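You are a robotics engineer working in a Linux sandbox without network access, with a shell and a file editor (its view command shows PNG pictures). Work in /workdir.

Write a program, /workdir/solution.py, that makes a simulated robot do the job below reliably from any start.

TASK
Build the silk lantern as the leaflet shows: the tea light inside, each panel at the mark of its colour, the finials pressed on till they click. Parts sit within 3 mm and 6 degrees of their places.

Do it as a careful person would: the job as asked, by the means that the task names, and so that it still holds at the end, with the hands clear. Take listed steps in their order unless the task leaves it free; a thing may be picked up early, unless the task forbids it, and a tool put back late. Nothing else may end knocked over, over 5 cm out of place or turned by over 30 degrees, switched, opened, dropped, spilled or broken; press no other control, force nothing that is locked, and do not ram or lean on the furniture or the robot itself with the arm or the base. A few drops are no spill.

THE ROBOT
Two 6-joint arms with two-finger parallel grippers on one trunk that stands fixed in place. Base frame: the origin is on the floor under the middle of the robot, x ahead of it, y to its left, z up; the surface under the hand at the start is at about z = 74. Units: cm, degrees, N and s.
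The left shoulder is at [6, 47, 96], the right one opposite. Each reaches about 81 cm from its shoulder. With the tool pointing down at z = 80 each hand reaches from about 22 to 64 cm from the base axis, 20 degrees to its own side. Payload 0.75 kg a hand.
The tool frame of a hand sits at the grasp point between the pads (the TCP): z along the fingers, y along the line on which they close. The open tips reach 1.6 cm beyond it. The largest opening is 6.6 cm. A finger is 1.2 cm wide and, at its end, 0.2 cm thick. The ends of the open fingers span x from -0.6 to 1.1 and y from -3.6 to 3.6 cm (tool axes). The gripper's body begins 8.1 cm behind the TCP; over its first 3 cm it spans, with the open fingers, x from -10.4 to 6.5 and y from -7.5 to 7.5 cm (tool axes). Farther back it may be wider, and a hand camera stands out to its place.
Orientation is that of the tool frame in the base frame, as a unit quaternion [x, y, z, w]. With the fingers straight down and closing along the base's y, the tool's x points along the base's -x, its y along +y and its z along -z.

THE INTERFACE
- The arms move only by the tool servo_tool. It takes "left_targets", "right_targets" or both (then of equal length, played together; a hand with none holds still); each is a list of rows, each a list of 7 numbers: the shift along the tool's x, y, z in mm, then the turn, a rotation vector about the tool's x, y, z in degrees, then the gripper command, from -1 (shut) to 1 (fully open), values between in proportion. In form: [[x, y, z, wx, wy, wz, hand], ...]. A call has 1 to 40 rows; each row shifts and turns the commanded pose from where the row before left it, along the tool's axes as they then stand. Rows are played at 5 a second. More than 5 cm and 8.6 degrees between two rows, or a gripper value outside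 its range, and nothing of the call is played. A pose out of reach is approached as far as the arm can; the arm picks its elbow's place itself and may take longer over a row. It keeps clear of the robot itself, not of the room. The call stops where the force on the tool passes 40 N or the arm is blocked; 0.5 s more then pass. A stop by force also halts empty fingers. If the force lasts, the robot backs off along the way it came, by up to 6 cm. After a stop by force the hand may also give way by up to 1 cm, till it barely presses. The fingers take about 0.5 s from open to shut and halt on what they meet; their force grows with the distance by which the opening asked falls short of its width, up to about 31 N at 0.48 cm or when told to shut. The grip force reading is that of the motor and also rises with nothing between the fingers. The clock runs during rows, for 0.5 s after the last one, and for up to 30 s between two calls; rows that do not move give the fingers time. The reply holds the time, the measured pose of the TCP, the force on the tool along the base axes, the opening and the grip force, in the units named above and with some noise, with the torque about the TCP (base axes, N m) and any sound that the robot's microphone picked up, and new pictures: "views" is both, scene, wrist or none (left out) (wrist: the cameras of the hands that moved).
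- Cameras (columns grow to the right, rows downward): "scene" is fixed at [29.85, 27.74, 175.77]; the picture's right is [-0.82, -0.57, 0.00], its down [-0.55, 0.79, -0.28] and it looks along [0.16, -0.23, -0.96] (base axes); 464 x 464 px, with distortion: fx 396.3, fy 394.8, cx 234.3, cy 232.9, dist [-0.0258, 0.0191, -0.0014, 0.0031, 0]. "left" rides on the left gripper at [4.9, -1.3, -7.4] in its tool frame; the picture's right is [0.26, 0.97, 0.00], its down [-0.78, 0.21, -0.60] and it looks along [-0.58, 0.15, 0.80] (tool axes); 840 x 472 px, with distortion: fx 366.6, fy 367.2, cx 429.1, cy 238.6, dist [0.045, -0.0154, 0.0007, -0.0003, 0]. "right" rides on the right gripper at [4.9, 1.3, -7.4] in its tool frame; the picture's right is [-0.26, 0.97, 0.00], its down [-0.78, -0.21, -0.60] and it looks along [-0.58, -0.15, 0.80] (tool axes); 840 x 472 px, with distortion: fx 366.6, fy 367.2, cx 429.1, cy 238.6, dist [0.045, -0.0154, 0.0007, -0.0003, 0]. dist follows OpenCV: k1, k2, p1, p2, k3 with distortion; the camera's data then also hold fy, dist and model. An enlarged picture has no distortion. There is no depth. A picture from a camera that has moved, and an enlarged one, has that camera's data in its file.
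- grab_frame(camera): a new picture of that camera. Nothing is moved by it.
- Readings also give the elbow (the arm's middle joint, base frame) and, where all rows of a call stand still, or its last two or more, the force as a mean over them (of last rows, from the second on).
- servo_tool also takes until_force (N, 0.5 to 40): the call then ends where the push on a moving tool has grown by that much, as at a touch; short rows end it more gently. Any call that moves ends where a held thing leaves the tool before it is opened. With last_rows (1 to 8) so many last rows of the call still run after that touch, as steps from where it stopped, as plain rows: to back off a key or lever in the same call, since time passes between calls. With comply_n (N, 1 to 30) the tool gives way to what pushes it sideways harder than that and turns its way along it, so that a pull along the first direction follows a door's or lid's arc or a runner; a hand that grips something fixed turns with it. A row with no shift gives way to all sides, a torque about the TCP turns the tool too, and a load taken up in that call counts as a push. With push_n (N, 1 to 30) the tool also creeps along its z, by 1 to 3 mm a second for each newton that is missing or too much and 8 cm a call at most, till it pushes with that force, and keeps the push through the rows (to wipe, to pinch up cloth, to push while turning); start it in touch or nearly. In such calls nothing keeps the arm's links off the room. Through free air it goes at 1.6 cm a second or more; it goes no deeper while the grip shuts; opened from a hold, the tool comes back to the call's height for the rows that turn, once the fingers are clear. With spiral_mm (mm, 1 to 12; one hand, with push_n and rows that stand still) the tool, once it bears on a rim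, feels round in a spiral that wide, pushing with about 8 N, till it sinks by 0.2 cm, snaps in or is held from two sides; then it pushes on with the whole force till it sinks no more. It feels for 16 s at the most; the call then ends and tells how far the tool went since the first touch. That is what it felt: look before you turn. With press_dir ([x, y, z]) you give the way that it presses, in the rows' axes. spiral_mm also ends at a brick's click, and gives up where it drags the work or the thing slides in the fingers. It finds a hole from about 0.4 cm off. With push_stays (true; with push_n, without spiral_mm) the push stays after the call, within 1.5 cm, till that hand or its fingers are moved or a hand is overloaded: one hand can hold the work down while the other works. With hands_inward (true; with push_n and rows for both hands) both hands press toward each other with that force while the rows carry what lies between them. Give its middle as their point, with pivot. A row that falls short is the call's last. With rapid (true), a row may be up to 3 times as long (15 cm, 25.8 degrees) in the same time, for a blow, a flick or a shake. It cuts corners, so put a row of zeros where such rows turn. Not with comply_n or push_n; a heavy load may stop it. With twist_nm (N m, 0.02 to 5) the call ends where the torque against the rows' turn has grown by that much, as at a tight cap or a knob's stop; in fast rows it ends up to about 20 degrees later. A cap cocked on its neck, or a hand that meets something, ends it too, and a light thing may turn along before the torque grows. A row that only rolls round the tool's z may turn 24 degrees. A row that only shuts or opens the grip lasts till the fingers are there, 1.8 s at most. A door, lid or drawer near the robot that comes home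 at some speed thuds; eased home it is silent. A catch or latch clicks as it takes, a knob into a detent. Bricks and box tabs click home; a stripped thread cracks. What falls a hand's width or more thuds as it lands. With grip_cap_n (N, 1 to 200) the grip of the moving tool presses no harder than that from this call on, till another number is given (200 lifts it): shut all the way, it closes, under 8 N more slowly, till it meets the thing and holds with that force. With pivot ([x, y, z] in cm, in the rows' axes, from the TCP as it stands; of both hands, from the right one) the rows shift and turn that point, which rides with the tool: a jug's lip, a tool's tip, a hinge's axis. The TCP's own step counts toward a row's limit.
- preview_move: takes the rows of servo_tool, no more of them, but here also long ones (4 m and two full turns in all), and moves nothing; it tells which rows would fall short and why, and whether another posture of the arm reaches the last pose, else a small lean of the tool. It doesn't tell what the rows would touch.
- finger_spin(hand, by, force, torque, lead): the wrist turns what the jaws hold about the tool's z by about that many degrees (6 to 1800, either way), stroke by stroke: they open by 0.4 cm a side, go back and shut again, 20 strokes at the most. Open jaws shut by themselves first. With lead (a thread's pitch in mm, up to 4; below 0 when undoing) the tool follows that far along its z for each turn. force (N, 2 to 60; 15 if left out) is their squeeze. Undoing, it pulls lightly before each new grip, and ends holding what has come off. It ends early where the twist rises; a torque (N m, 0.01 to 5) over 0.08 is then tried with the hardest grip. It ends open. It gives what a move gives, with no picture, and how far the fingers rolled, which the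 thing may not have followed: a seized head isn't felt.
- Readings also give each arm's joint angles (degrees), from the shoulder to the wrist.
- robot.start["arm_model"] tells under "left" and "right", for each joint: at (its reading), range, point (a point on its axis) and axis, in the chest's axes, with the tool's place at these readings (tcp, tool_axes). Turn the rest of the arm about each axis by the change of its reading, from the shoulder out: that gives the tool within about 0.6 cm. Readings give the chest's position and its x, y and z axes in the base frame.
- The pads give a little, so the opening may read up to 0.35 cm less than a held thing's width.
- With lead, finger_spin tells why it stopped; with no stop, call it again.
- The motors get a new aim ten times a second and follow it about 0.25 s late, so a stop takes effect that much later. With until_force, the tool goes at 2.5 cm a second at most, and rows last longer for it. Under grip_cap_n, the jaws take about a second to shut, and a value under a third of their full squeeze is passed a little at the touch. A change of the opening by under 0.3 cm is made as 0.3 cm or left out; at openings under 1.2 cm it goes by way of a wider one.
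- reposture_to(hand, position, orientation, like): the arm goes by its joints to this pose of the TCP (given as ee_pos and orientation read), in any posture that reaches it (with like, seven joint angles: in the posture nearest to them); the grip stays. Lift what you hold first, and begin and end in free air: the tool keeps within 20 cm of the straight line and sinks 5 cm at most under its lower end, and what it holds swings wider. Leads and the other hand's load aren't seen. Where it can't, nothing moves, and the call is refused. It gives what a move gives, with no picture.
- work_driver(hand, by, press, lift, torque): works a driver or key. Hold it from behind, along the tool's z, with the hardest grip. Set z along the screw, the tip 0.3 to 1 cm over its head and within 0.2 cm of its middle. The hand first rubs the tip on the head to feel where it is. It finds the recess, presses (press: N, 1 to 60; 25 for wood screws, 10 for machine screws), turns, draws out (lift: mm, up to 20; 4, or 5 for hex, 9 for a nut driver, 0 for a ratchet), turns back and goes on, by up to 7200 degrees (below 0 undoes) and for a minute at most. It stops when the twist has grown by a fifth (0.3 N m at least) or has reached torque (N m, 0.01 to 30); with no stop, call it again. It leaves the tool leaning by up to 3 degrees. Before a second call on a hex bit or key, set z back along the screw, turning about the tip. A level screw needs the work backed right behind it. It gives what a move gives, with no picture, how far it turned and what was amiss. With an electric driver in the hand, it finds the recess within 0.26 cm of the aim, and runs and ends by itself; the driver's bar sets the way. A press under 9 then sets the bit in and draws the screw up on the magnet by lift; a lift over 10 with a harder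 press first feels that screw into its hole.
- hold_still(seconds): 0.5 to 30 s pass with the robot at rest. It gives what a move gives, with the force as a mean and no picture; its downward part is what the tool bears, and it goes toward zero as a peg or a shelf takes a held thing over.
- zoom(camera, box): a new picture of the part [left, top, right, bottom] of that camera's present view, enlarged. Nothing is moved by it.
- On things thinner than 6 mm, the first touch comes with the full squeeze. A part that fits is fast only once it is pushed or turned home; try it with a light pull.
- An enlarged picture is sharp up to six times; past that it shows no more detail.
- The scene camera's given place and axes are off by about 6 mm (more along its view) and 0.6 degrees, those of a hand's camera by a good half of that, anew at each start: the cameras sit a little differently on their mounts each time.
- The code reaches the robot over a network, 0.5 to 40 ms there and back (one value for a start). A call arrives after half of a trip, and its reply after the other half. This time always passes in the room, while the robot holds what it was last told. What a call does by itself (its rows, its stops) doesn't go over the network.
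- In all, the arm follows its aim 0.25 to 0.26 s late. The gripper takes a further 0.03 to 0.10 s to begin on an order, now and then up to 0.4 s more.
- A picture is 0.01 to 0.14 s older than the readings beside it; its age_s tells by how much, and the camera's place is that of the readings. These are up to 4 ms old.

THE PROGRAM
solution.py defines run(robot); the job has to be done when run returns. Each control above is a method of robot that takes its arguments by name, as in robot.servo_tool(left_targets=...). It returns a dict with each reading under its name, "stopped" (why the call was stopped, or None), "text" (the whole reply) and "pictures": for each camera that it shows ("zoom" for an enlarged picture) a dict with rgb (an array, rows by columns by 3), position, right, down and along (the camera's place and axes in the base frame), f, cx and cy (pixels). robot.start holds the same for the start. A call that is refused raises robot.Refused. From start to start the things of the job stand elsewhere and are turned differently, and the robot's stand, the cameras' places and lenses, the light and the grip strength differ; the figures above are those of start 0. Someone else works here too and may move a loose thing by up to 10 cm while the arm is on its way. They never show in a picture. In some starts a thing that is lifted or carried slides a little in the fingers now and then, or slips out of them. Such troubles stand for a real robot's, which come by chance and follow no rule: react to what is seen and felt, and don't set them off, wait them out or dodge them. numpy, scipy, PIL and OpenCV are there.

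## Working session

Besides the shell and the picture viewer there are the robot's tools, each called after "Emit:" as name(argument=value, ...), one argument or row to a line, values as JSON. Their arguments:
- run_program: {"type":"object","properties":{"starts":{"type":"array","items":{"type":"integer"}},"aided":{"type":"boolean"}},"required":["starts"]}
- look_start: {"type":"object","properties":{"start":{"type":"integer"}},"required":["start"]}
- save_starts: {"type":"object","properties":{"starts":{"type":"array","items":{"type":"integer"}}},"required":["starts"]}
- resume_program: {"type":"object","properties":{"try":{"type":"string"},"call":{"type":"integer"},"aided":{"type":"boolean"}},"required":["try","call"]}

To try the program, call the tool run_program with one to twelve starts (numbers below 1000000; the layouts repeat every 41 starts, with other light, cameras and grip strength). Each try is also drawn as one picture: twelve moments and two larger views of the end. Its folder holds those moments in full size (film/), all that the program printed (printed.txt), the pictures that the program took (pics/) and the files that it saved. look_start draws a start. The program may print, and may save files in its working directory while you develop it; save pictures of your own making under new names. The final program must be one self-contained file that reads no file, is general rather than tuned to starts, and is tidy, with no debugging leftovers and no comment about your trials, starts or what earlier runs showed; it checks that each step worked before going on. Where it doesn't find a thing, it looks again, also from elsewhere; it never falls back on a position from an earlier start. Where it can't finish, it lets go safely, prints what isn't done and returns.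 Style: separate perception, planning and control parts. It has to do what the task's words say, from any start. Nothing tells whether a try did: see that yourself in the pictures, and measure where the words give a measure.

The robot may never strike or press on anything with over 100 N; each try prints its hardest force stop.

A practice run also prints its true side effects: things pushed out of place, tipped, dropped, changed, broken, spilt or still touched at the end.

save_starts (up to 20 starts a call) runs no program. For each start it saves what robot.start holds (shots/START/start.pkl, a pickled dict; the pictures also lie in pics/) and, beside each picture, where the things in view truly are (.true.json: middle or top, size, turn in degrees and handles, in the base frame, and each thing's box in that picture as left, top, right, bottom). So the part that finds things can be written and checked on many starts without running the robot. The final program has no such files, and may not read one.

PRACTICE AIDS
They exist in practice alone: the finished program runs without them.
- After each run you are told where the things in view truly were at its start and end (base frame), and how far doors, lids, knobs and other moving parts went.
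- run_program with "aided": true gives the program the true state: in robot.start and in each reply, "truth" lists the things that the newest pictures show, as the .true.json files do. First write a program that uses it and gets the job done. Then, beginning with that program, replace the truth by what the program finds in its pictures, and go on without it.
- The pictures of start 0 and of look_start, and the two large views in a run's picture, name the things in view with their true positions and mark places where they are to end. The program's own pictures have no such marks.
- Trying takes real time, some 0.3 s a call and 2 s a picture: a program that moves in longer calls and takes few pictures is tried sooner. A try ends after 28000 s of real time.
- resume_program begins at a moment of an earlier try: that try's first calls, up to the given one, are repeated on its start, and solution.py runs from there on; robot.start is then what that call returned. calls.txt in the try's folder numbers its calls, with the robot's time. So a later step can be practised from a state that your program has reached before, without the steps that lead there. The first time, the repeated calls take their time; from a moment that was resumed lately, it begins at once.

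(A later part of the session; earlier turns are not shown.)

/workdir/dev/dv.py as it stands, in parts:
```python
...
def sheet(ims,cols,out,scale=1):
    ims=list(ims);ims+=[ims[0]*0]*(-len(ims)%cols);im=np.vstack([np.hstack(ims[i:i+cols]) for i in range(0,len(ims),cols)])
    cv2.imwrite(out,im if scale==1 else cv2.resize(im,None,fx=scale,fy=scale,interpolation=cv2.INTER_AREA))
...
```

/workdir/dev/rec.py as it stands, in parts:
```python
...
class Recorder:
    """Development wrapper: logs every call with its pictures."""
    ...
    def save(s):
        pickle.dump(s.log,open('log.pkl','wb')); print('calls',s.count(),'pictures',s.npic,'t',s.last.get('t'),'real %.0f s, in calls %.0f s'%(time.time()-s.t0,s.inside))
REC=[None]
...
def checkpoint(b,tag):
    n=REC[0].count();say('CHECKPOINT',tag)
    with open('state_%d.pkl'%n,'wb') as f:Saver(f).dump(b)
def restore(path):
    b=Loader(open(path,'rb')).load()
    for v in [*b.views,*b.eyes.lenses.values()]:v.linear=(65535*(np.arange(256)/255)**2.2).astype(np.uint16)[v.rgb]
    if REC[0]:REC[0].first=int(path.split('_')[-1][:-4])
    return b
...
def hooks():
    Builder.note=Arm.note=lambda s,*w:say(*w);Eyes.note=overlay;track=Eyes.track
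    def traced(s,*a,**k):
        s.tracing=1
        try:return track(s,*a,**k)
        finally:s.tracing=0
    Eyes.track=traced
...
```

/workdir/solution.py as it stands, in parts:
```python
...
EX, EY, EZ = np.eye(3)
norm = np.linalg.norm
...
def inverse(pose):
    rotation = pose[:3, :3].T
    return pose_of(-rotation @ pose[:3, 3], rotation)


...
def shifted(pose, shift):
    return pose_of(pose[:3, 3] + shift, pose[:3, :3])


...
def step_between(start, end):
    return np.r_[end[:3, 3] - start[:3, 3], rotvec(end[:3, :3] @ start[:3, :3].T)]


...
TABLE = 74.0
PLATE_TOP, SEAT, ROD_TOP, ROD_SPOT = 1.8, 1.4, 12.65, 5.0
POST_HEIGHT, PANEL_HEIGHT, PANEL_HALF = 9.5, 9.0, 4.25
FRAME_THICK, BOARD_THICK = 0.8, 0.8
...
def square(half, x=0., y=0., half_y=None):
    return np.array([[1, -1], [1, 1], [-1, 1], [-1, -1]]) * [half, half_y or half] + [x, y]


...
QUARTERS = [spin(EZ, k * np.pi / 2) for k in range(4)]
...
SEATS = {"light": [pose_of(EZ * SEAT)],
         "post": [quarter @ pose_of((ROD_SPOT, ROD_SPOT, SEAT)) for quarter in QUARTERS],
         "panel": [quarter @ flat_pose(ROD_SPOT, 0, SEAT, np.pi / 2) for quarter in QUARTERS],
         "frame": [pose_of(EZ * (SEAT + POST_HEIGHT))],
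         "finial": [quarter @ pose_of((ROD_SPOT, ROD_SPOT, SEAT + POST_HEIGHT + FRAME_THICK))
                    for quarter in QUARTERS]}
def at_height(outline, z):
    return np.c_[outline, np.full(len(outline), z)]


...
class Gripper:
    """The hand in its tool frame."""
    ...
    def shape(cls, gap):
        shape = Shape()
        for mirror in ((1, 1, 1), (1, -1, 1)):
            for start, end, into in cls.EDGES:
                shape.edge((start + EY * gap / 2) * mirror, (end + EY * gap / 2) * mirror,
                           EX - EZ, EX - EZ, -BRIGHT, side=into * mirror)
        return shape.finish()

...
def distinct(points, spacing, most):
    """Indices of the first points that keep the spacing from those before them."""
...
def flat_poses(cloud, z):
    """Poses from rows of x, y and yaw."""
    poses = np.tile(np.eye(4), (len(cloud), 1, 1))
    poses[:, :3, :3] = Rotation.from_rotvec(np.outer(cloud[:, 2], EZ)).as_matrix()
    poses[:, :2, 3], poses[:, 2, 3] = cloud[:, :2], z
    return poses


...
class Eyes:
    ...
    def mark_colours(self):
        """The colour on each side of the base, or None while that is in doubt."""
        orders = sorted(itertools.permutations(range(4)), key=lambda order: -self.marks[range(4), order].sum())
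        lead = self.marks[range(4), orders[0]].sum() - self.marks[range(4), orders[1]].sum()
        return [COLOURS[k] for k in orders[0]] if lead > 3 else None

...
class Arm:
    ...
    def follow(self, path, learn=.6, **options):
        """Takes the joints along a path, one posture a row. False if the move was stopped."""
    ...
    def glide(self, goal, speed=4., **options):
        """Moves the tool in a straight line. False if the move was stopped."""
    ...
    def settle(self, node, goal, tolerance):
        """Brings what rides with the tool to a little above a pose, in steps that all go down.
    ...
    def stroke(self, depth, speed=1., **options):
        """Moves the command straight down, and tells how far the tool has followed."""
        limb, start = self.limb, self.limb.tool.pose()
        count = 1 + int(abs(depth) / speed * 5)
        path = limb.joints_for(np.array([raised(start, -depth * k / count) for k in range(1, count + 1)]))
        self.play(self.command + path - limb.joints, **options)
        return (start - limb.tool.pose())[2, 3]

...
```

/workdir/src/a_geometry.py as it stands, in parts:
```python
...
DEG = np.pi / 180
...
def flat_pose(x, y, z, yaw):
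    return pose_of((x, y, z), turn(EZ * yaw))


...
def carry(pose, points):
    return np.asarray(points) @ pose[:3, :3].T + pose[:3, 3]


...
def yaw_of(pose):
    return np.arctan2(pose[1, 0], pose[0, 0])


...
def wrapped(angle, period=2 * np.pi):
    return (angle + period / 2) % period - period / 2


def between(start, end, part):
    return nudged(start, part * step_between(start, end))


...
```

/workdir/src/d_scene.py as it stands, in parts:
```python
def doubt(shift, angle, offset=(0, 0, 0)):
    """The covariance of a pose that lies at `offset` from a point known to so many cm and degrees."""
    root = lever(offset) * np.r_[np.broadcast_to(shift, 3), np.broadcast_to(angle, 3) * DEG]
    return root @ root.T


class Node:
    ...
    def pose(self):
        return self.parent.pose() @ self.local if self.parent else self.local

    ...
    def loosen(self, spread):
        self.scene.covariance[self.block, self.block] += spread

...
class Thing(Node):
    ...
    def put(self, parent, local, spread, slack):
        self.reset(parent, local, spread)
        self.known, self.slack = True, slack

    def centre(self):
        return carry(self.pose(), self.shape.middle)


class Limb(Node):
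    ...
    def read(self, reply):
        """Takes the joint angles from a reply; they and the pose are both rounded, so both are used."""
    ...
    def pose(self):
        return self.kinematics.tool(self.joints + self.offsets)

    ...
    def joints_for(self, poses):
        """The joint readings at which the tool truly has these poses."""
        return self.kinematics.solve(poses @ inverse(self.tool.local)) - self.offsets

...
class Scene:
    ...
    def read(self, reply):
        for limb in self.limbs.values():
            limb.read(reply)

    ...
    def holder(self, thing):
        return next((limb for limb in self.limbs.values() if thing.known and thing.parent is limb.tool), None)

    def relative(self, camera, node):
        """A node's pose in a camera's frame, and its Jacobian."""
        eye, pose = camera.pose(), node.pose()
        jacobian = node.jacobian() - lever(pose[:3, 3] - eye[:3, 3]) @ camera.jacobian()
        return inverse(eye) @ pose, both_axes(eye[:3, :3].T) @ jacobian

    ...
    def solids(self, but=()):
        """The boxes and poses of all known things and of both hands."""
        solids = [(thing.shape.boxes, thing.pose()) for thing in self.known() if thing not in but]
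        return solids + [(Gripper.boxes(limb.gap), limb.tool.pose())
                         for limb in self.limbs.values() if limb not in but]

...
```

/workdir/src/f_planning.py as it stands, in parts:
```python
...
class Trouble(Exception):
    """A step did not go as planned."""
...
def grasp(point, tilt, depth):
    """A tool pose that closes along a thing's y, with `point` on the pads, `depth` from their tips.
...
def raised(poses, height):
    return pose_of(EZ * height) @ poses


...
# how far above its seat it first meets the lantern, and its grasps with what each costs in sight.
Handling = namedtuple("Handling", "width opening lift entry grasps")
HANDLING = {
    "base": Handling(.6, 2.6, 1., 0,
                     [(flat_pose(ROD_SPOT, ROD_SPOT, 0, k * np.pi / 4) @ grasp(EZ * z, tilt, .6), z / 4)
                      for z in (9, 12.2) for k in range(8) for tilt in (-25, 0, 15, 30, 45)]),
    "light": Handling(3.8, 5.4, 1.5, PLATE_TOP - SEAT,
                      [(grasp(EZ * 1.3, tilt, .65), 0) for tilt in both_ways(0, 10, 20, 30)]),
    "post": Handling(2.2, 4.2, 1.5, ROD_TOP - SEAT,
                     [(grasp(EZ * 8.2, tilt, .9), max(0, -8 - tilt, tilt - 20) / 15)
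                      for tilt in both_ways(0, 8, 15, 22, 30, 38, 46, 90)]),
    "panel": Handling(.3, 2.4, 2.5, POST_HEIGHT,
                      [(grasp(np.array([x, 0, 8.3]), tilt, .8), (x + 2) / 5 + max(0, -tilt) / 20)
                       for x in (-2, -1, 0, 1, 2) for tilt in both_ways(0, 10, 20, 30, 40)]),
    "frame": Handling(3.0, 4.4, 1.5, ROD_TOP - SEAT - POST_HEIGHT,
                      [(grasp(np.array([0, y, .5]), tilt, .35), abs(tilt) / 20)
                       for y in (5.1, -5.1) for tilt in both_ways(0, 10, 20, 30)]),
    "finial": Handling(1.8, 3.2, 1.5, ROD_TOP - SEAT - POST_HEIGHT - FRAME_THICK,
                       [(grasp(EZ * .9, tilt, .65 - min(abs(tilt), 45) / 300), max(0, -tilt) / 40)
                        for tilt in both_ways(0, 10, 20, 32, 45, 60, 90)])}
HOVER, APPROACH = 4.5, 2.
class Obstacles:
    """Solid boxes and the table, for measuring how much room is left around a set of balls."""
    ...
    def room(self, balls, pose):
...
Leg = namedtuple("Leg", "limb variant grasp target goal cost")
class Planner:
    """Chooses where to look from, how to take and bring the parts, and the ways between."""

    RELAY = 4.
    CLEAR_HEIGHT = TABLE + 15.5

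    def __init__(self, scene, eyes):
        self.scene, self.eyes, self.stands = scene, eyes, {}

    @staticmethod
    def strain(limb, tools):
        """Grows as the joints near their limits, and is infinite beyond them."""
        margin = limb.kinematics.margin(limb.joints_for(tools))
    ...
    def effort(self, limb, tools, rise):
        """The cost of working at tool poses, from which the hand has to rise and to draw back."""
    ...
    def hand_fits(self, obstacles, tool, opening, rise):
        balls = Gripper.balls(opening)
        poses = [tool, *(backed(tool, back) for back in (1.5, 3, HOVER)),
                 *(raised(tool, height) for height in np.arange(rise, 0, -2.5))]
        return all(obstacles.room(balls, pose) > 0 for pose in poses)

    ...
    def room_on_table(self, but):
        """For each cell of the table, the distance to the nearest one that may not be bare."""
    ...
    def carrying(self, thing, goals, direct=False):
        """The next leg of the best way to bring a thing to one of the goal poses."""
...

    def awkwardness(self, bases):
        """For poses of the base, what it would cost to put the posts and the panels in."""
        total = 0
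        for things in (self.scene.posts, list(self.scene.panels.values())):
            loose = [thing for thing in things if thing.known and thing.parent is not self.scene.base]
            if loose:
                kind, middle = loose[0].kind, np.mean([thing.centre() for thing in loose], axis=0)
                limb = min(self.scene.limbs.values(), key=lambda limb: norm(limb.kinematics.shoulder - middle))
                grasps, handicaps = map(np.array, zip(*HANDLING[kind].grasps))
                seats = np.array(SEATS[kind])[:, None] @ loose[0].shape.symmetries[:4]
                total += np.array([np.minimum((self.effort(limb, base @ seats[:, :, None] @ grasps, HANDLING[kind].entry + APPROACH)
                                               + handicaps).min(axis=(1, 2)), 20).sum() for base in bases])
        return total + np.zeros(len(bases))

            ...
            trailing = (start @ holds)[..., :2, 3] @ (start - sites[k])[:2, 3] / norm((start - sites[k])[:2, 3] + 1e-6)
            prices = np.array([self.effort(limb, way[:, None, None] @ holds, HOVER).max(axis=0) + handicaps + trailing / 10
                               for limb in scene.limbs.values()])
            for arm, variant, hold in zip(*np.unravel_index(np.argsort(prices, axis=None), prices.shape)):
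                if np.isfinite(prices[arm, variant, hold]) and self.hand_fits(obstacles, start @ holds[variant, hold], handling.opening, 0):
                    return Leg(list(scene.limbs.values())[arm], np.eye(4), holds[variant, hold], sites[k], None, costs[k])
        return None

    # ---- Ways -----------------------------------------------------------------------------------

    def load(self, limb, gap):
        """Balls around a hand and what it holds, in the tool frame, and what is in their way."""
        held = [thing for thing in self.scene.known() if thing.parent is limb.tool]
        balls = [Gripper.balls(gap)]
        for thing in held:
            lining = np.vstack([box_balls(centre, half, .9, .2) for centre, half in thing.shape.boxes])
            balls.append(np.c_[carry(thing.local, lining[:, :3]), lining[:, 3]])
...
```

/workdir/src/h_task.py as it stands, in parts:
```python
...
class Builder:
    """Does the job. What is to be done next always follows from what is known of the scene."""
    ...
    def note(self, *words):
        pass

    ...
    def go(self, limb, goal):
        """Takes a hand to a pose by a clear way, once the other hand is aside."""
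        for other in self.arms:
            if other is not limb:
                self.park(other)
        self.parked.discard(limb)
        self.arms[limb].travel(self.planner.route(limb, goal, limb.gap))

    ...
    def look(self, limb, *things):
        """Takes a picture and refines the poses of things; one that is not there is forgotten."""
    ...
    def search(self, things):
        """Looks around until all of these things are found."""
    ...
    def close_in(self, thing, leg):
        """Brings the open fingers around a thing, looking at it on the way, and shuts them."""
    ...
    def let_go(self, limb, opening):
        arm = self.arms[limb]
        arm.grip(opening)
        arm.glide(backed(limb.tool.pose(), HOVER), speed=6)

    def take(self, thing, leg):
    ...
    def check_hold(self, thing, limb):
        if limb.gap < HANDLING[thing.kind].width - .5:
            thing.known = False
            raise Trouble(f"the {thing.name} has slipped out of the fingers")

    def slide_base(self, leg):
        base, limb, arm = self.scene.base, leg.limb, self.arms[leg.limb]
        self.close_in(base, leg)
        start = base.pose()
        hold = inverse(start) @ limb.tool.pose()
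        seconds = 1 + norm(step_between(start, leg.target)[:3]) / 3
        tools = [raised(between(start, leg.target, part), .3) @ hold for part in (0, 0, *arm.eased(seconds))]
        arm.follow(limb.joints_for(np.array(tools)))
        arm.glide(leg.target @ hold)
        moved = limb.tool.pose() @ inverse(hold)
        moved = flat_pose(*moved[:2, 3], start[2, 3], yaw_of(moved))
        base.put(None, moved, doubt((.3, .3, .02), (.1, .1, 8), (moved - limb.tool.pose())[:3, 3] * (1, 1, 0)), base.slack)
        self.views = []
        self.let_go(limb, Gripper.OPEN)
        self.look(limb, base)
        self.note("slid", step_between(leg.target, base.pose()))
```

Emit:
run_program(
  starts=[0,37,24],
  aided=true,
)

```text
start 0: the program ran to its end; ended at 157 s after 49 calls; force stops 0; side effects: none; picture: runs/013_start0/film.png
truly, at the start (base frame, cm): lantern base middle [47.6, -0.8, 80.3], turned -178.0 degrees; grooved post middle [50.7, -18.0, 79.5], turned -92.0 degrees; grooved post middle [57.2, -18.2, 79.5], turned -92.0 degrees; grooved post middle [50.5, -24.0, 79.5], turned -92.0 degrees; grooved post middle [57.0, -24.2, 79.5], turned -92.0 degrees; battery tea light middle [30.7, 17.6, 76.4], turned 99.0 degrees; red silk panel middle [45.8, 25.4, 79.3], turned -89.0 degrees; blue silk panel middle [56.8, 25.6, 79.3], turned -89.0 degrees; black silk panel middle [51.3, 25.5, 79.3], turned -89.0 degrees; yellow silk panel middle [40.3, 25.3, 79.3], turned -89.0 degrees; lantern top frame middle [39.1, -25.1, 76.4], turned -92.0 degrees; gold finial middle [52.0, -28.4, 75.8], turned 79.0 degrees; gold finial middle [56.6, -29.9, 75.8], turned 88.0 degrees; gold finial middle [52.6, -35.8, 75.8], turned -164.0 degrees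; gold finial middle [60.7, -35.8, 74.9], turned -90.0 degrees; post board middle [45.9, -25.3, 75.2], turned -92.0 degrees
truly, at the end (base frame, cm): lantern base middle [34.0, 2.5, 80.3], turned -163.0 degrees; grooved post middle [50.7, -18.0, 79.5], turned -92.0 degrees; grooved post middle [57.2, -18.2, 79.5], turned -92.0 degrees; grooved post middle [50.5, -24.0, 79.5], turned -92.0 degrees; grooved post middle [57.0, -24.2, 79.5], turned -92.0 degrees; battery tea light middle [30.7, 17.6, 76.4], turned 99.0 degrees; red silk panel middle [45.8, 25.4, 79.3], turned -89.0 degrees; blue silk panel middle [56.8, 25.6, 79.3], turned -89.0 degrees; black silk panel middle [51.3, 25.5, 79.3], turned -89.0 degrees; yellow silk panel middle [40.3, 25.3, 79.3], turned -89.0 degrees; lantern top frame middle [39.1, -25.1, 76.4], turned -92.0 degrees; gold finial middle [56.6, -29.9, 75.8], turned 88.0 degrees; gold finial middle [52.6, -35.8, 75.8], turned -164.0 degrees; gold finial middle [60.7, -35.8, 74.9], turned -90.0 degrees; post board middle [45.9, -25.3, 75.2], turned -92.0 degrees; panel board middle [45.9, 25.4, 75.3], turned -89.0 degrees
[ WARN:0@164.308] global loadsave.cpp:1063 imwrite_ Unsupported depth image for selected encoder is fallbacked to CV_8U.
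calls 49 pictures 15 t 157.3 real 202 s, in calls 105 s

start 37: the program ran to its end; ended at 199 s after 55 calls; force stops 0; side effects: none; picture: runs/013_start37/film.png
truly, at the start (base frame, cm): lantern base middle [57.1, -4.3, 80.3], turned -117.0 degrees; grooved post middle [57.2, -21.3, 79.5], turned -91.0 degrees; grooved post middle [63.7, -21.4, 79.5], turned -91.0 degrees; grooved post middle [57.1, -27.3, 79.5], turned -91.0 degrees; grooved post middle [63.6, -27.4, 79.5], turned -91.0 degrees; battery tea light middle [45.3, 23.3, 76.7], turned -11.0 degrees; red silk panel middle [55.9, 16.7, 79.3], turned -98.0 degrees; blue silk panel middle [66.8, 15.2, 79.3], turned -98.0 degrees; black silk panel middle [61.3, 16.0, 79.3], turned -98.0 degrees; yellow silk panel middle [50.4, 17.4, 79.3], turned -98.0 degrees; lantern top frame middle [45.8, -28.7, 76.4], turned -91.0 degrees; gold finial middle [57.5, -33.0, 75.8], turned 89.0 degrees; gold finial middle [63.3, -33.1, 75.8], turned 89.0 degrees; gold finial middle [61.9, -42.8, 75.0], turned 161.0 degrees; gold finial middle [69.9, -41.3, 75.0], turned 17.0 degrees; post board middle [52.6, -28.8, 75.2], turned -91.0 degrees
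truly, at the end (base frame, cm): lantern base middle [45.9, -3.7, 80.3], turned -127.0 degrees; grooved post middle [57.2, -21.3, 79.5], turned -91.0 degrees; grooved post middle [63.7, -21.4, 79.5], turned -91.0 degrees; grooved post middle [57.1, -27.3, 79.5], turned -91.0 degrees; grooved post middle [63.6, -27.4, 79.5], turned -91.0 degrees; battery tea light middle [45.3, 23.3, 76.7], turned -11.0 degrees; red silk panel middle [55.9, 16.7, 79.3], turned -98.0 degrees; blue silk panel middle [66.8, 15.2, 79.3], turned -98.0 degrees; black silk panel middle [61.3, 16.0, 79.3], turned -98.0 degrees; yellow silk panel middle [50.4, 17.4, 79.3], turned -98.0 degrees; lantern top frame middle [45.8, -28.7, 76.4], turned -91.0 degrees; gold finial middle [57.5, -33.0, 75.8], turned 89.0 degrees; gold finial middle [63.3, -33.1, 75.8], turned 89.0 degrees; gold finial middle [61.9, -42.8, 75.0], turned 161.0 degrees; gold finial middle [69.9, -41.3, 75.0], turned 17.0 degrees; post board middle [52.6, -28.8, 75.2], turned -91.0 degrees
[ WARN:0@210.555] global loadsave.cpp:1063 imwrite_ Unsupported depth image for selected encoder is fallbacked to CV_8U.
calls 55 pictures 17 t 199.1 real 247 s, in calls 124 s

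start 24: the program ran to its end; ended at 164 s after 49 calls; force stops 0; side effects: none; picture: runs/013_start24/film.png
truly, at the start (base frame, cm): lantern base middle [54.5, 9.4, 80.3], turned -137.0 degrees; grooved post middle [54.5, -8.0, 79.5], turned -90.0 degrees; grooved post middle [61.0, -8.0, 79.5], turned -90.0 degrees; grooved post middle [54.5, -14.0, 79.5], turned -90.0 degrees; grooved post middle [61.0, -14.0, 79.5], turned -90.0 degrees; battery tea light middle [35.0, 32.8, 76.5], turned 114.0 degrees; red silk panel middle [50.4, 32.7, 79.3], turned -107.0 degrees; blue silk panel middle [60.9, 29.4, 79.3], turned -107.0 degrees; black silk panel middle [55.7, 31.1, 79.3], turned -107.0 degrees; yellow silk panel middle [45.2, 34.3, 79.3], turned -107.0 degrees; lantern top frame middle [43.2, -15.5, 76.4], turned -90.0 degrees; gold finial middle [55.0, -19.7, 75.8], turned 90.0 degrees; gold finial middle [63.4, -21.3, 75.8], turned -166.0 degrees; gold finial middle [54.4, -28.9, 74.9], turned 177.0 degrees; gold finial middle [62.9, -28.7, 74.9], turned -160.0 degrees; panel board middle [50.6, 32.6, 75.3], turned -107.0 degrees
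truly, at the end (base frame, cm): lantern base middle [40.4, 9.8, 80.3], turned -148.0 degrees; grooved post middle [54.5, -8.0, 79.5], turned -90.0 degrees; grooved post middle [61.0, -8.0, 79.5], turned -90.0 degrees; grooved post middle [54.5, -14.0, 79.5], turned -90.0 degrees; grooved post middle [61.0, -14.0, 79.5], turned -90.0 degrees; battery tea light middle [35.0, 32.8, 76.5], turned 114.0 degrees; red silk panel middle [50.4, 32.7, 79.3], turned -107.0 degrees; blue silk panel middle [60.9, 29.4, 79.3], turned -107.0 degrees; black silk panel middle [55.7, 31.1, 79.3], turned -107.0 degrees; yellow silk panel middle [45.2, 34.3, 79.3], turned -107.0 degrees; lantern top frame middle [43.2, -15.5, 76.4], turned -90.0 degrees; gold finial middle [55.0, -19.7, 75.8], turned 90.0 degrees; gold finial middle [63.4, -21.3, 75.8], turned -166.0 degrees; gold finial middle [54.4, -28.9, 74.9], turned 177.0 degrees; gold finial middle [62.9, -28.7, 74.9], turned -160.0 degrees; panel board middle [50.6, 32.6, 75.3], turned -107.0 degrees
[ WARN:0@176.339] global loadsave.cpp:1063 imwrite_ Unsupported depth image for selected encoder is fallbacked to CV_8U.
calls 49 pictures 15 t 163.9 real 213 s, in calls 106 s
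```

```bash
cd /workdir; for s in 0 37 24; do grep -v "^[0-9]* t[0-9.]* \(post\|finial\|yellow\|red\|black\|blue\|tea\|top\|panel\|base\) .*\] 0$" runs/013_start$s/notes.txt | cut -c1-220; echo; done; tail -3 runs/013_start0/calls.txt | cut -c1-200; ls -la runs/013_start0 | head -20
```

```text
22 t52.8 search 0 ['tea light'] [[31. 17. 75.] [32. 18. 76.]]
33 t110.1 search 1 [] []
33 t110.1 tea light [31.1 17.4 75.4] 18
33 t110.1 yellow panel [40.4 25.1 79.4] 1
33 t110.1 red panel [45.9 25.1 79.3] 1
33 t110.1 black panel [51.5 25.2 79.3] 2
33 t110.1 blue panel [57.  25.3 79.3] 2
33 t110.1 top frame [ 38.9 -25.2  76.5] 1
33 t110.1 finial [ 60.4 -36.1  75.2] 93
33 t110.1 finial [ 56.5 -30.2  74.9] 175
33 t110.1 ['blue', 'black', 'yellow', 'red']
33 t110.1 CHECKPOINT survey
33 t110.1 slide left [33.   0.5] 0.0 2.28 [ 5.3  -5.   10.05]
37 t128.4   fit base m 0.85 seen 2569 like 0.80 sur 3 [ 0.  -0.9  0.6 -0.  -0.   0.1]
37 t128.4 drift [ 0.01 -0.04  0.  ] [-0.  0.  0.]
39 t130.9   fit base m 0.85 seen 3043 like 0.82 sur 4 [-0.2 -0.4  0.1 -0.  -0.  -0. ]
39 t130.9 drift [ 0.01 -0.05  0.  ] [-0.  0.  0.]
40 t132.5 close [-0.1 -0.4 -6.6  0.1  0.  -0.2]
41 t133.5 close [ 0.8 -1.6 -0.4  0.1  0.  -0.2]
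42 t134.6 gap 0.53
47 t146.3   fit base m 0.85 seen 2022 like 0.76 sur 5 [11.6 17.1  0.  -0.  -0.  15.5]
47 t146.3 slid [ 1.08  1.74  0.01 -0.   -0.    0.27]
47 t146.3 CHECKPOINT slid

22 t55.7 search 0 ['post', 'post', 'finial', 'finial'] [[ 62. -30.  76.] [ 60. -29.  76.] [ 55. -27.  79.] [ 69. -41.  75.] [ 69. -41.  75.] [ 69. -41.  76.]]
33 t117.5 search 1 ['post', 'finial'] [[ 64. -28.  79.] [ 64. -27.  76.] [ 62. -43.  75.] [ 62. -43.  75.]]
39 t148.0 search 2 [] []
39 t148.0 tea light [45.2 23.3 75.9] 2
39 t148.0 yellow panel [50.3 17.3 79.3] 1
39 t148.0 red panel [55.8 16.7 79.3] 1
39 t148.0 black panel [61.4 15.9 79.3] 2
39 t148.0 blue panel [66.8 15.2 79.3] 1
39 t148.0 ['black', 'yellow', 'red', 'blue']
39 t148.0 CHECKPOINT survey
39 t148.0 slide right [45. -1.] 15.0 10.98 [-5.   -5.56  9.94]
42 t172.0   fit base m 0.87 seen 2223 like 0.95 sur 4 [ 0.4  0.4  0.9  0.1  0.  -0.1]
42 t172.0 drift [0.01 0.04 0.  ] [ 0.  0. -0.]
44 t174.6   fit base m 0.88 seen 2289 like 0.90 sur 2 [-0.2  0.2  0.2 -0.   0.   0.1]
44 t174.6 drift [0.01 0.04 0.  ] [ 0.  0. -0.]
45 t176.1 close [-0.6 -0.8 -7.3  0.  -0.  -0.1]
46 t177.0 close [-0.9 -1.4 -2.5  0.1  0.  -0.1]
47 t178.0 close [-1.7  0.6 -1.5  0.3 -0.2 -0. ]
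49 t180.1 gap 0.53
54 t190.8   fit base m 0.81 seen 1932 like 0.97 sur 19 [ 10.2 -28.1   0.4   0.1   0.  -24.4]
54 t190.8 slid [ 1.03 -2.77  0.02  0.   -0.   -0.43]
54 t190.8 CHECKPOINT slid

22 t52.4 search 0 ['post'] [[ 62.  -8.  79.] [ 58. -17.  74.]]
34 t117.9 search 1 [] []
34 t117.9 tea light [35.9 33.  75.6] 24
34 t117.9 yellow panel [45.8 34.5 79.3] 2
34 t117.9 red panel [51.1 32.9 79.3] 2
34 t117.9 black panel [56.3 31.2 79.3] 2
34 t117.9 blue panel [61.7 29.6 79.3] 2
34 t117.9 top frame [ 43.7 -15.5  76.5] 1
34 t117.9 finial [ 55.  -29.   74.8] 87
34 t117.9 finial [ 63.6 -28.9  74.5] 92
34 t117.9 ['red', 'blue', 'black', 'yellow']
34 t117.9 CHECKPOINT survey
34 t117.9 slide left [39.   6.5] -45.0 8.5 [ 5.    5.3  10.05]
37 t133.8   fit base m 0.84 seen 2652 like 0.92 sur 6 [-1.5 -1.3  0.  -0.1  0.5 -0.1]
37 t133.8 drift [ 0.02 -0.04  0.01] [-0.  0. -0.]
39 t136.6   fit base m 0.82 seen 3224 like 0.94 sur 3 [0.2 0.3 0.1 0.1 0.  0. ]
39 t136.6 drift [ 0.02 -0.04  0.01] [ 0.  0. -0.]
40 t138.2 close [-1.2 -0.4 -8.8  0.  -0.1  0. ]
41 t139.2 close [-0.4  0.2  0.7  0.   0.1  0.1]
42 t140.3 gap 0.54
47 t152.5   fit base m 0.83 seen 1784 like 0.75 sur 30 [20.9 35.1  0.3 -0.1  0.2 33.5]
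47 t152.5 slid [ 2.    3.44  0.02 -0.    0.    0.58]
47 t152.5 CHECKPOINT slid

47 146.3 s servo_tool
48 156.3 s servo_tool
49 157.3 s servo_tool
total 101664
drwxr-xr-x  4 agent agent     4096 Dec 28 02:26 .
drwxr-xr-x 18 agent agent     4096 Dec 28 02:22 ..
-rw-r--r--  1 agent agent     3021 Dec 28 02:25 bare.png
-rw-r--r--  1 agent agent     1041 Jan  1  1970 calls.txt
drwxr-xr-x  2 agent agent     4096 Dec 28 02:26 film
-rw-r--r--  1 agent agent  1077067 Jan  1  1970 film.png
-rw-r--r--  1 agent agent   109386 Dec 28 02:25 fit_0037.jpg
-rw-r--r--  1 agent agent   109865 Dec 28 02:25 fit_0039.jpg
-rw-r--r--  1 agent agent   101353 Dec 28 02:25 fit_0047.jpg
-rw-r--r--  1 agent agent 10592042 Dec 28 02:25 log.pkl
-rw-r--r--  1 agent agent     1443 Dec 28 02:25 notes.txt
drwxr-xr-x  2 agent agent     4096 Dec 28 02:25 pics
-rw-r--r--  1 agent agent      177 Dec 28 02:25 printed.txt
-rw-r--r--  1 agent agent    96252 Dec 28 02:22 solution.py
-rw-r--r--  1 agent agent 61179664 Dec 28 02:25 state_33.pkl
-rw-r--r--  1 agent agent 30796646 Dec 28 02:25 state_47.pkl
```

```bash
cd /workdir; cat >> dev/dv.py <<'EOF'
exec(open('/workdir/dev/rec.py').read())
def last_state(run,n=None):
    ns=sorted(int(f[6:-4]) for f in os.listdir('/workdir/runs/'+run) if f.startswith('state_'));return restore('/workdir/runs/%s/state_%d.pkl'%(run,ns[-1] if n is None else ns[n]))
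EOF
cat > tmp/t15.py <<'EOF'
exec(open('dev/dv.py').read())
ims=[]
for run,rod,tg in (('013_start0',(5,-5),(33,.5,0)),('013_start37',(-5,-5),(45,-1,15)),('013_start24',(5,5),(39,6.5,-45))):
    b=last_state(run,0);e=last_state(run,1);S=b.scene.base.pose();T=flat_pose(tg[0],tg[1],74,yaw_of(S)+tg[2]*DEG)
    path=np.array([carry(between(S,T,p),(*rod,0))[:2] for p in np.linspace(0,1,60)]);a0=np.arctan2(*(path[0]-S[:2,3])[::-1]);o=[]
    for L in (9,11,13,15,17.5):
        a=a0
        for d in np.diff(path,axis=0):a+=(np.cos(a)*d[1]-np.sin(a)*d[0])/L
        o.append((a-a0)/DEG)
    print(run,np.round(o,1),wrapped(yaw_of(e.scene.base.pose())-yaw_of(S))/DEG, 'theta0',wrapped(a0-np.arctan2(*(path[1]-path[0])[::-1]))/DEG)
    ims.append(cv2.resize(cv2.imread(f'runs/{run}/bare.png')[::-1,::-1],None,fx=3,fy=3,interpolation=0))
sheet(ims,2,'tmp/a.png')
EOF
python tmp/t15.py
```

```text
013_start0 [30.4 27.8 25.4 23.3 21.1] 15.493756971916845 theta0 -37.88733405675822
013_start37 [-19.  -17.  -15.4 -14.  -12.5] -9.539005403998765 theta0 25.724046840799932
013_start24 [-4.2 -3.9 -3.6 -3.4 -3.1] -11.519561674123821 theta0 7.164706111753491
```

View /workdir/tmp/a.png

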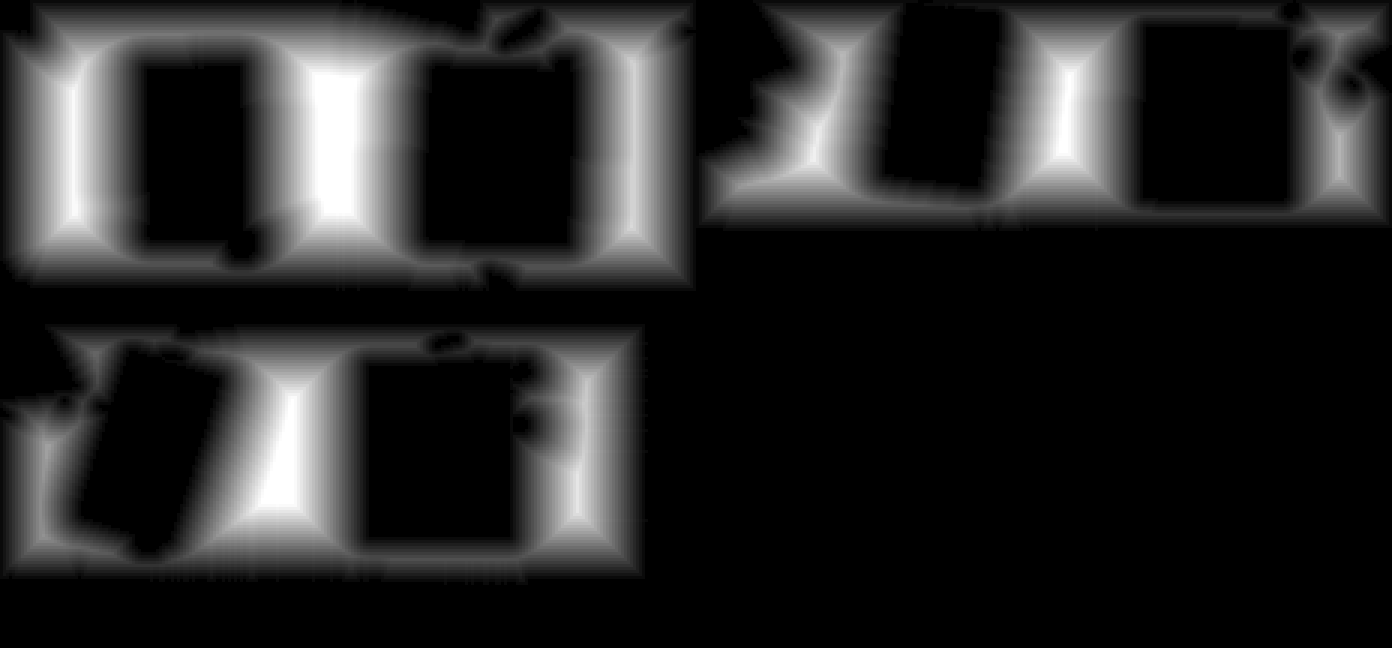

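```bash
cd /workdir; python - <<'EOF'
p='src/f_planning.py';s=open(p).read()
a=s.index('    def awkwardness(');b=s.index('    # ---- Ways ---')
s=s[:a]+'''    # ---- The place of the base ------------------------------------------------------------------

    def awkwardness(self, bases):
        """For poses of the base, what it would cost to put the remaining posts and panels in."""
        scene, total = self.scene, np.zeros(len(bases))
        for things in (scene.posts, list(scene.panels.values())):
            loose = [thing for thing in things if thing.known and not scene.is_seated(thing)]
            if loose:
                handling, middle = HANDLING[loose[0].kind], np.mean([thing.centre() for thing in loose], axis=0)
                limb = min(scene.limbs.values(), key=lambda limb: norm(limb.kinematics.shoulder - middle))
                grasps, handicaps = map(np.array, zip(*handling.grasps))
                holds = (np.array(scene.free_seats(loose[0].kind))[:, None] @ loose[0].shape.symmetries[:4])[:, :, None] @ grasps
                for k, base in enumerate(bases):
                    costs = self.effort(limb, base @ holds, handling.entry + APPROACH) + handicaps
                    beyond = norm(((base @ holds[:, 0, 0])[:, :3, 3] - limb.kinematics.shoulder)[:, :2], axis=1) - 55
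                    total[k] += np.minimum(costs.min(axis=(1, 2)), 9 + beyond).sum()
        return total

    def trails(self, corner, count):
        """Random ways of one rod with two straight legs each, and how the base would trail behind it."""
        base, rng = self.scene.base.pose(), self.eyes.rng
        rod = carry(base, SEATS["post"][corner][:3, 3])[:2]
        ends = rng.uniform((22, -18), (base[0, 3] + 8, 20), (count, 2))
        bends = (rod + ends) / 2 + rng.normal(size=(count, 2)) * rng.uniform(0, 5, (count, 1))
        rods = np.concatenate([np.linspace(rod + 0 * ends, bends, 10, endpoint=False), np.linspace(bends, ends, 11)])
        headings = [np.full(count, np.arctan2(*(rod - base[:2, 3])[::-1]))]
        for dx, dy in np.diff(rods, axis=0).transpose(0, 2, 1):
            headings.append(headings[-1] + (np.cos(headings[-1]) * dy - np.sin(headings[-1]) * dx) / self.TRAIL)
        headings = np.array(headings)[..., None]
        centres = rods - ROD_SPOT * 2 ** .5 * np.concatenate([np.cos(headings), np.sin(headings)], axis=-1)
        cloud = np.concatenate([centres, headings - headings[0] + yaw_of(base)], axis=-1).transpose(1, 0, 2)
        return flat_poses(cloud.reshape(-1, 3), TABLE).reshape(count, -1, 4, 4)

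    def sliding(self):
        """How to drag the base by a rod to where the arms reach it better, or None.

        The leg comes with the shifts of the hand along the way.
        """
        scene, handling, (cells, room) = self.scene, HANDLING["base"], self.room_on_table(self.scene.base)
        limbs, start = list(scene.limbs.values()), scene.base.pose()
        rim = at_height(np.linspace(square(7.4), np.roll(square(7.4), 1, 0), 6, endpoint=False).reshape(-1, 2), 0)
        options = []
        for corner in range(4):
            ways = self.trails(corner, 1500)
            outlines = rim @ ways[..., :2, :3].swapaxes(-1, -2) + ways[..., None, :2, 3]
            index = np.clip(np.round((outlines - cells[0, 0, :2]) / self.eyes.CELL), 0, np.array(room.shape) - 1).astype(int)
            space = room[index[..., 0], index[..., 1]].min(axis=2)
            fine = np.flatnonzero((space.min(axis=1) >= min(1.2, space[0, 0])) & (space[:, -1] > 1.4))
            fine = fine[np.argsort(ways[fine, -1, 0, 3] + .5 * np.abs(ways[fine, -1, 1, 3]))]
            ends = np.c_[ways[fine, -1, :2, 3], 12 * ways[fine, -1, :2, 0]]
            options += [(corner, ways[k], space[k, -1]) for k in fine[distinct(ends, 1.3, 70)]]
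        costs = self.awkwardness([way[-1] for _, way, _ in options]) + [1 / space for *_, space in options]
        present, obstacles = self.awkwardness([start])[0], Obstacles(scene.solids(but=limbs))
        grasps, handicaps = map(np.array, zip(*handling.grasps))
        for k in np.argsort(costs)[:np.sum(costs < present - 1.5)]:
            corner, way, _ = options[k]
            shifts = (way @ SEATS["post"][corner] - start @ SEATS["post"][corner]) * np.outer((1, 1, 0, 0), (0, 0, 0, 1))
            tools = start @ QUARTERS[corner] @ grasps
            prices = np.array([self.effort(limb, tools + shifts[::5, None], HOVER).max(axis=0) + handicaps for limb in limbs])
            for arm, hold in zip(*np.unravel_index(np.argsort(prices, axis=None), prices.shape)):
                if np.isfinite(prices[arm, hold]) and self.hand_fits(obstacles, tools[hold], handling.opening, 0):
                    return Leg(limbs[arm], QUARTERS[corner], grasps[hold], way[-1], None, costs[k]), shifts[:, :3, 3]
        return None

'''+s[b:]
s=s.replace("    RELAY = 4.\n","    RELAY, TRAIL = 4., 24.\n")
open(p,'w').write(s)

p='src/d_scene.py';s=open(p).read()
s=s.replace('''    def relative(self''','''    def offset(self, thing, seat):
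        """By how many cm and radians a part on the base misses a seat."""
        steps = np.array([step_between(seat, thing.local @ turned) for turned in thing.shape.symmetries])
        step = steps[norm(steps[:, 3:], axis=1).argmin()]
        return norm(step[:3]), norm(step[3:5] if thing.shape.round else step[3:])

    def sits(self, thing, seat):
        return thing.known and thing.parent is self.base and np.all(np.less(self.offset(thing, seat), (.25, 5.5 * DEG)))

    def is_seated(self, thing):
        return any(self.sits(thing, seat) for seat in SEATS.get(thing.kind, ()))

    def free_seats(self, kind):
        return [seat for seat in SEATS[kind]
                if not any(self.sits(thing, seat) for thing in self.things if thing.kind == kind)]

    def relative(self''')
open(p,'w').write(s)

p='src/h_task.py';s=open(p).read()
a=s.index('    def slide_base(')
s=s[:a]+'''    def slide_base(self, leg, shifts):
        base, limb, arm = self.scene.base, leg.limb, self.arms[leg.limb]
        self.close_in(base, leg)
        tool = limb.tool.pose()
        tools = [shifted(tool, shift + EZ * .3) for shift in (shifts[0], *shifts, shifts[-1])]
        arm.follow(limb.joints_for(np.array([between(a, b, part) for a, b in zip(tools, tools[1:]) for part in (.5, 1)])))
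        arm.glide(shifted(tool, shifts[-1]))
        offset = (leg.target - limb.tool.pose())[:3, 3] * (1, 1, 0)
        base.put(None, leg.target, doubt((.5, .5, .02), (.1, .1, 8), offset), base.slack)
        self.views = []
        self.let_go(limb, Gripper.OPEN)
        self.look(limb, base)
        self.note("slid", step_between(leg.target, base.pose()))

    def site_base(self):
        for _ in range(3):
            plan = self.planner.sliding()
            if not plan:
                break
            self.note("slide", plan[0].limb.name, plan[0].target[:2, 3], yaw_of(plan[0].target) / DEG, plan[0].cost)
            self.slide_base(*plan)

    # ---- Putting in -----------------------------------------------------------------------------

    def set_down(self, thing, leg):
        limb, arm = leg.limb, self.arms[leg.limb]
        self.go(limb, raised(leg.target, APPROACH) @ inverse(thing.local))
        self.check_hold(thing, limb)
        self.look(limb, thing)
        arm.glide(raised(leg.target, 1.2) @ inverse(thing.local))
        left = arm.settle(thing, raised(leg.target, .1), .3)
        self.note("down", left, arm.stroke(left + .3))
        pose = thing.pose()
        thing.put(None, flat_pose(*pose[:2, 3], TABLE, yaw_of(pose)), doubt((.2, .2, .1), (.2, .2, 3)),
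                  doubt((.4, .4, .1), (.2, .2, 5)))
        self.views = []
        self.let_go(limb, HANDLING[thing.kind].opening)

    def neighbours(self, thing, seat):
        """The posts between which a panel goes."""
        return [post for post in self.scene.posts if thing.kind == "panel" and self.scene.is_seated(post)
                and norm((post.local - seat)[:2, 3]) < 6]

    def mouth(self, thing, seat):
        """The pose at which a part first meets the lantern."""
        pose, posts = raised(self.scene.base.pose() @ seat, HANDLING[thing.kind].entry), self.neighbours(thing, seat)
        if len(posts) < 2:
            return pose
        grooves = [carry(inverse(pose) @ post.pose(), [carry(quarter, (.9, 0, z)) for quarter in QUARTERS for z in (0, POST_HEIGHT)])
                   for post in posts]
        a, b = (points[norm(points, axis=1).argmin()] for points in grooves)
        return pose @ flat_pose(*(a + b)[:2] / 2, 0, np.arctan((a - b)[1] / (a - b)[0]))

    def jostle(self, thing):
        """After a touch, the base and the part in the fingers may lie a little otherwise."""
        self.scene.base.loosen(doubt((.08, .08, 0), (0, 0, .5)))
        thing.loosen(.05 * thing.slack)

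    def thread(self, thing, limb, seat):
        """Gets a held part started on its rods, in its grooves or in its recess."""
        arm, base = self.arms[limb], self.scene.base
        self.go(limb, raised(self.mouth(thing, seat), APPROACH) @ inverse(thing.local))
        for attempt in range(8):
            self.check_hold(thing, limb)
            self.look(limb, base, *self.neighbours(thing, seat), thing)
            arm.glide(raised(self.mouth(thing, seat), 1.3) @ inverse(thing.local))
            if not attempt:
                self.look(limb, base, *self.neighbours(thing, seat), thing)
            mouth = self.mouth(thing, seat)
            left = arm.settle(thing, raised(mouth, .15), HANDLING[thing.kind].play)
            arm.stroke(left + .15 + .5)
            error = step_between(mouth, thing.pose())
            self.note("thread", np.r_[error[:3] * 10, error[3:] / DEG].round(1), limb.force)
            if error[2] < -.25:
                return
            arm.glide(raised(mouth, APPROACH) @ inverse(thing.local))
            self.jostle(thing)
        raise Trouble(f"the {thing.name} does not go in")

    def put_in(self, thing, limb, seat):
        arm, base, handling = self.arms[limb], self.scene.base, HANDLING[thing.kind]
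        self.thread(thing, limb, seat)
        goal = raised(self.mouth(thing, seat), -handling.entry)
        if handling.entry > 2:
            arm.glide(raised(goal, .8) @ inverse(thing.local), speed=2.5, until_force=10)
            error = step_between(goal, thing.pose())
            self.note("lowered", np.r_[error[:3] * 10, error[3:] / DEG].round(1), limb.force)
        arm.stroke((thing.pose() - goal)[2, 3] + .25)
        error = step_between(goal, thing.pose())
        self.note("seated", np.r_[error[:3] * 10, error[3:] / DEG].round(1), limb.force)
        if thing.kind == "finial":
            arm.clicked = False
            for _ in range(6):
                arm.stroke(.3)
                self.note("press", (thing.pose() - goal)[2, 3], limb.force, arm.clicked)
                if arm.clicked:
                    break
        self.jostle(thing)
        thing.put(base, seat, doubt((.05, .05, .05), (.3, .3, 0 if thing.shape.round else 2)), doubt((.1, .1, .4), (1.5, 1.5, 3)))
        self.views = []
        self.let_go(limb, handling.opening)
        self.look(limb, base, thing)
        self.note("result", thing.name, self.scene.offset(thing, seat))

    def mount(self, things, seat):
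        """Brings one of several like parts to a seat."""
        scene = self.scene
        for _ in range(4):
            plans = []
            for thing in [thing for thing in things if scene.holder(thing)] or things:
                try:
                    plans.append((self.planner.carrying(thing, [scene.base.pose() @ seat]), thing))
                except Trouble:
                    pass
            if not plans:
                raise Trouble(f"no way to bring a {things[0].name} to its place")
            leg, thing = min(plans, key=lambda plan: plan[0].cost)
            self.note("PLAN", thing.name, thing.centre(), leg.limb.name, "tilt", np.arcsin(leg.grasp[0, 2]) / -DEG, leg.grasp[:3, 3], leg.goal, leg.cost)
            if not scene.holder(thing):
                self.take(thing, leg)
                leg = self.planner.carrying(thing, [scene.base.pose() @ seat])
            if leg.goal is not None:
                return self.put_in(thing, leg.limb, inverse(scene.base.pose()) @ leg.target)
            self.set_down(thing, leg)

    def next_step(self):
        """The parts and the seat that the leaflet names next, or None when all is built."""
        scene, colours = self.scene, self.eyes.mark_colours()
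        for things in ([scene.light], scene.posts, list(scene.panels.values()), [scene.frame], scene.finials):
            kind, loose = things[0].kind, [thing for thing in things if not scene.is_seated(thing)]
            if kind == "panel" and loose:
                panel = min(loose, key=lambda panel: panel.centre()[0])
                return [panel], SEATS[kind][colours.index(panel.name.split()[0])]
            if loose:
                return loose, max(scene.free_seats(kind), key=lambda seat: (scene.base.pose() @ seat)[:2, 3] @ (1, 1))
        return None
'''
open(p,'w').write(s)
p='src/f_planning.py';s=open(p).read()
s=s.replace('"width opening lift entry grasps"','"width opening lift entry play grasps"')
s=s.replace("Handling(.6, 2.6, 1., 0,","Handling(.6, 2.6, 1., 0, 0,").replace("PLATE_TOP - SEAT,\n","PLATE_TOP - SEAT, .1,\n").replace("ROD_TOP - SEAT,\n","ROD_TOP - SEAT, .07,\n").replace("2.5, POST_HEIGHT,\n","2.5, POST_HEIGHT, .06,\n").replace("ROD_TOP - SEAT - POST_HEIGHT,\n","ROD_TOP - SEAT - POST_HEIGHT, .07,\n").replace("- FRAME_THICK,\n","- FRAME_THICK, .07,\n")
open(p,'w').write(s)
EOF
cat > dev/mk.sh <<'EOF'
#!/bin/bash
# mk.sh STATE|- STEPS : builds a development solution.py
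cd /workdir
cat src/*.py dev/rec.py > solution.py
cat >> solution.py <<EOT

def run(robot):
    r=REC[0]=Recorder(robot);hooks()
    try:
        if '$1'=='-':
            b=Builder(r);sc=b.scene
            b.search([sc.base,sc.frame,*sc.panels.values(),sc.light,*sc.posts,*sc.finials,*sc.boards]);checkpoint(b,'survey')
            b.site_base();checkpoint(b,'slid')
        else:b=restore('/workdir/runs/$1.pkl')
        for _ in range($2):
            step=b.next_step()
            if not step:break
            b.mount(*step);checkpoint(b,step[0][0].name)
    except Exception:traceback.print_exc(file=open('notes.txt','a'));print('EXC')
    finally:r.save()
EOT
python -c "import solution"
EOF
chmod +x dev/mk.sh; dev/mk.sh 013_start0/state_47 5
```

```text
(no output)
```

Emit:
resume_program(
  try="013_start0",
  call=47,
  aided=true,
)

```text
start 0: the program ran to its end; ended at 229 s after 35 calls; force stops 0; side effects: lantern post is still touched; picture: runs/014_start0/film.png
truly, at the start (base frame, cm): lantern base middle [47.6, -0.8, 80.3], turned -178.0 degrees; grooved post middle [50.7, -18.0, 79.5], turned -92.0 degrees; grooved post middle [57.2, -18.2, 79.5], turned -92.0 degrees; grooved post middle [50.5, -24.0, 79.5], turned -92.0 degrees; grooved post middle [57.0, -24.2, 79.5], turned -92.0 degrees; battery tea light middle [30.7, 17.6, 76.4], turned 99.0 degrees; red silk panel middle [45.8, 25.4, 79.3], turned -89.0 degrees; blue silk panel middle [56.8, 25.6, 79.3], turned -89.0 degrees; black silk panel middle [51.3, 25.5, 79.3], turned -89.0 degrees; yellow silk panel middle [40.3, 25.3, 79.3], turned -89.0 degrees; lantern top frame middle [39.1, -25.1, 76.4], turned -92.0 degrees; gold finial middle [52.0, -28.4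, 75.8], turned 79.0 degrees; gold finial middle [56.6, -29.9, 75.8], turned 88.0 degrees; gold finial middle [52.6, -35.8, 75.8], turned -164.0 degrees; gold finial middle [60.7, -35.8, 74.9], turned -90.0 degrees; post board middle [45.9, -25.3, 75.2], turned -92.0 degrees
truly, at the end (base frame, cm): lantern base middle [34.0, 2.5, 80.3], turned -163.0 degrees; grooved post middle [50.7, -18.0, 79.5], turned -92.0 degrees; grooved post middle [57.2, -18.2, 79.5], turned -92.0 degrees; grooved post middle [37.3, 8.6, 93.0], turned -163.0 degrees; grooved post middle [57.0, -24.2, 79.5], turned -92.0 degrees; battery tea light middle [34.0, 2.6, 77.1], turned -15.0 degrees; red silk panel middle [45.8, 25.4, 79.3], turned -89.0 degrees; blue silk panel middle [56.8, 25.6, 79.3], turned -89.0 degrees; black silk panel middle [51.3, 25.5, 79.3], turned -89.0 degrees; yellow silk panel middle [40.3, 25.3, 79.3], turned -89.0 degrees; lantern top frame middle [39.1, -25.1, 76.4], turned -92.0 degrees; gold finial middle [52.0, -28.4, 75.8], turned 79.0 degrees; gold finial middle [56.6, -29.9, 75.8], turned 88.0 degrees; gold finial middle [52.6, -35.8, 75.8], turned -164.0 degrees; gold finial middle [60.7, -35.8, 74.9], turned -90.0 degrees; panel board middle [45.9, 25.4, 75.3], turned -89.0 degrees
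EXC
calls 82 pictures 8 t 229.1 real 80 s, in calls 74 s
```

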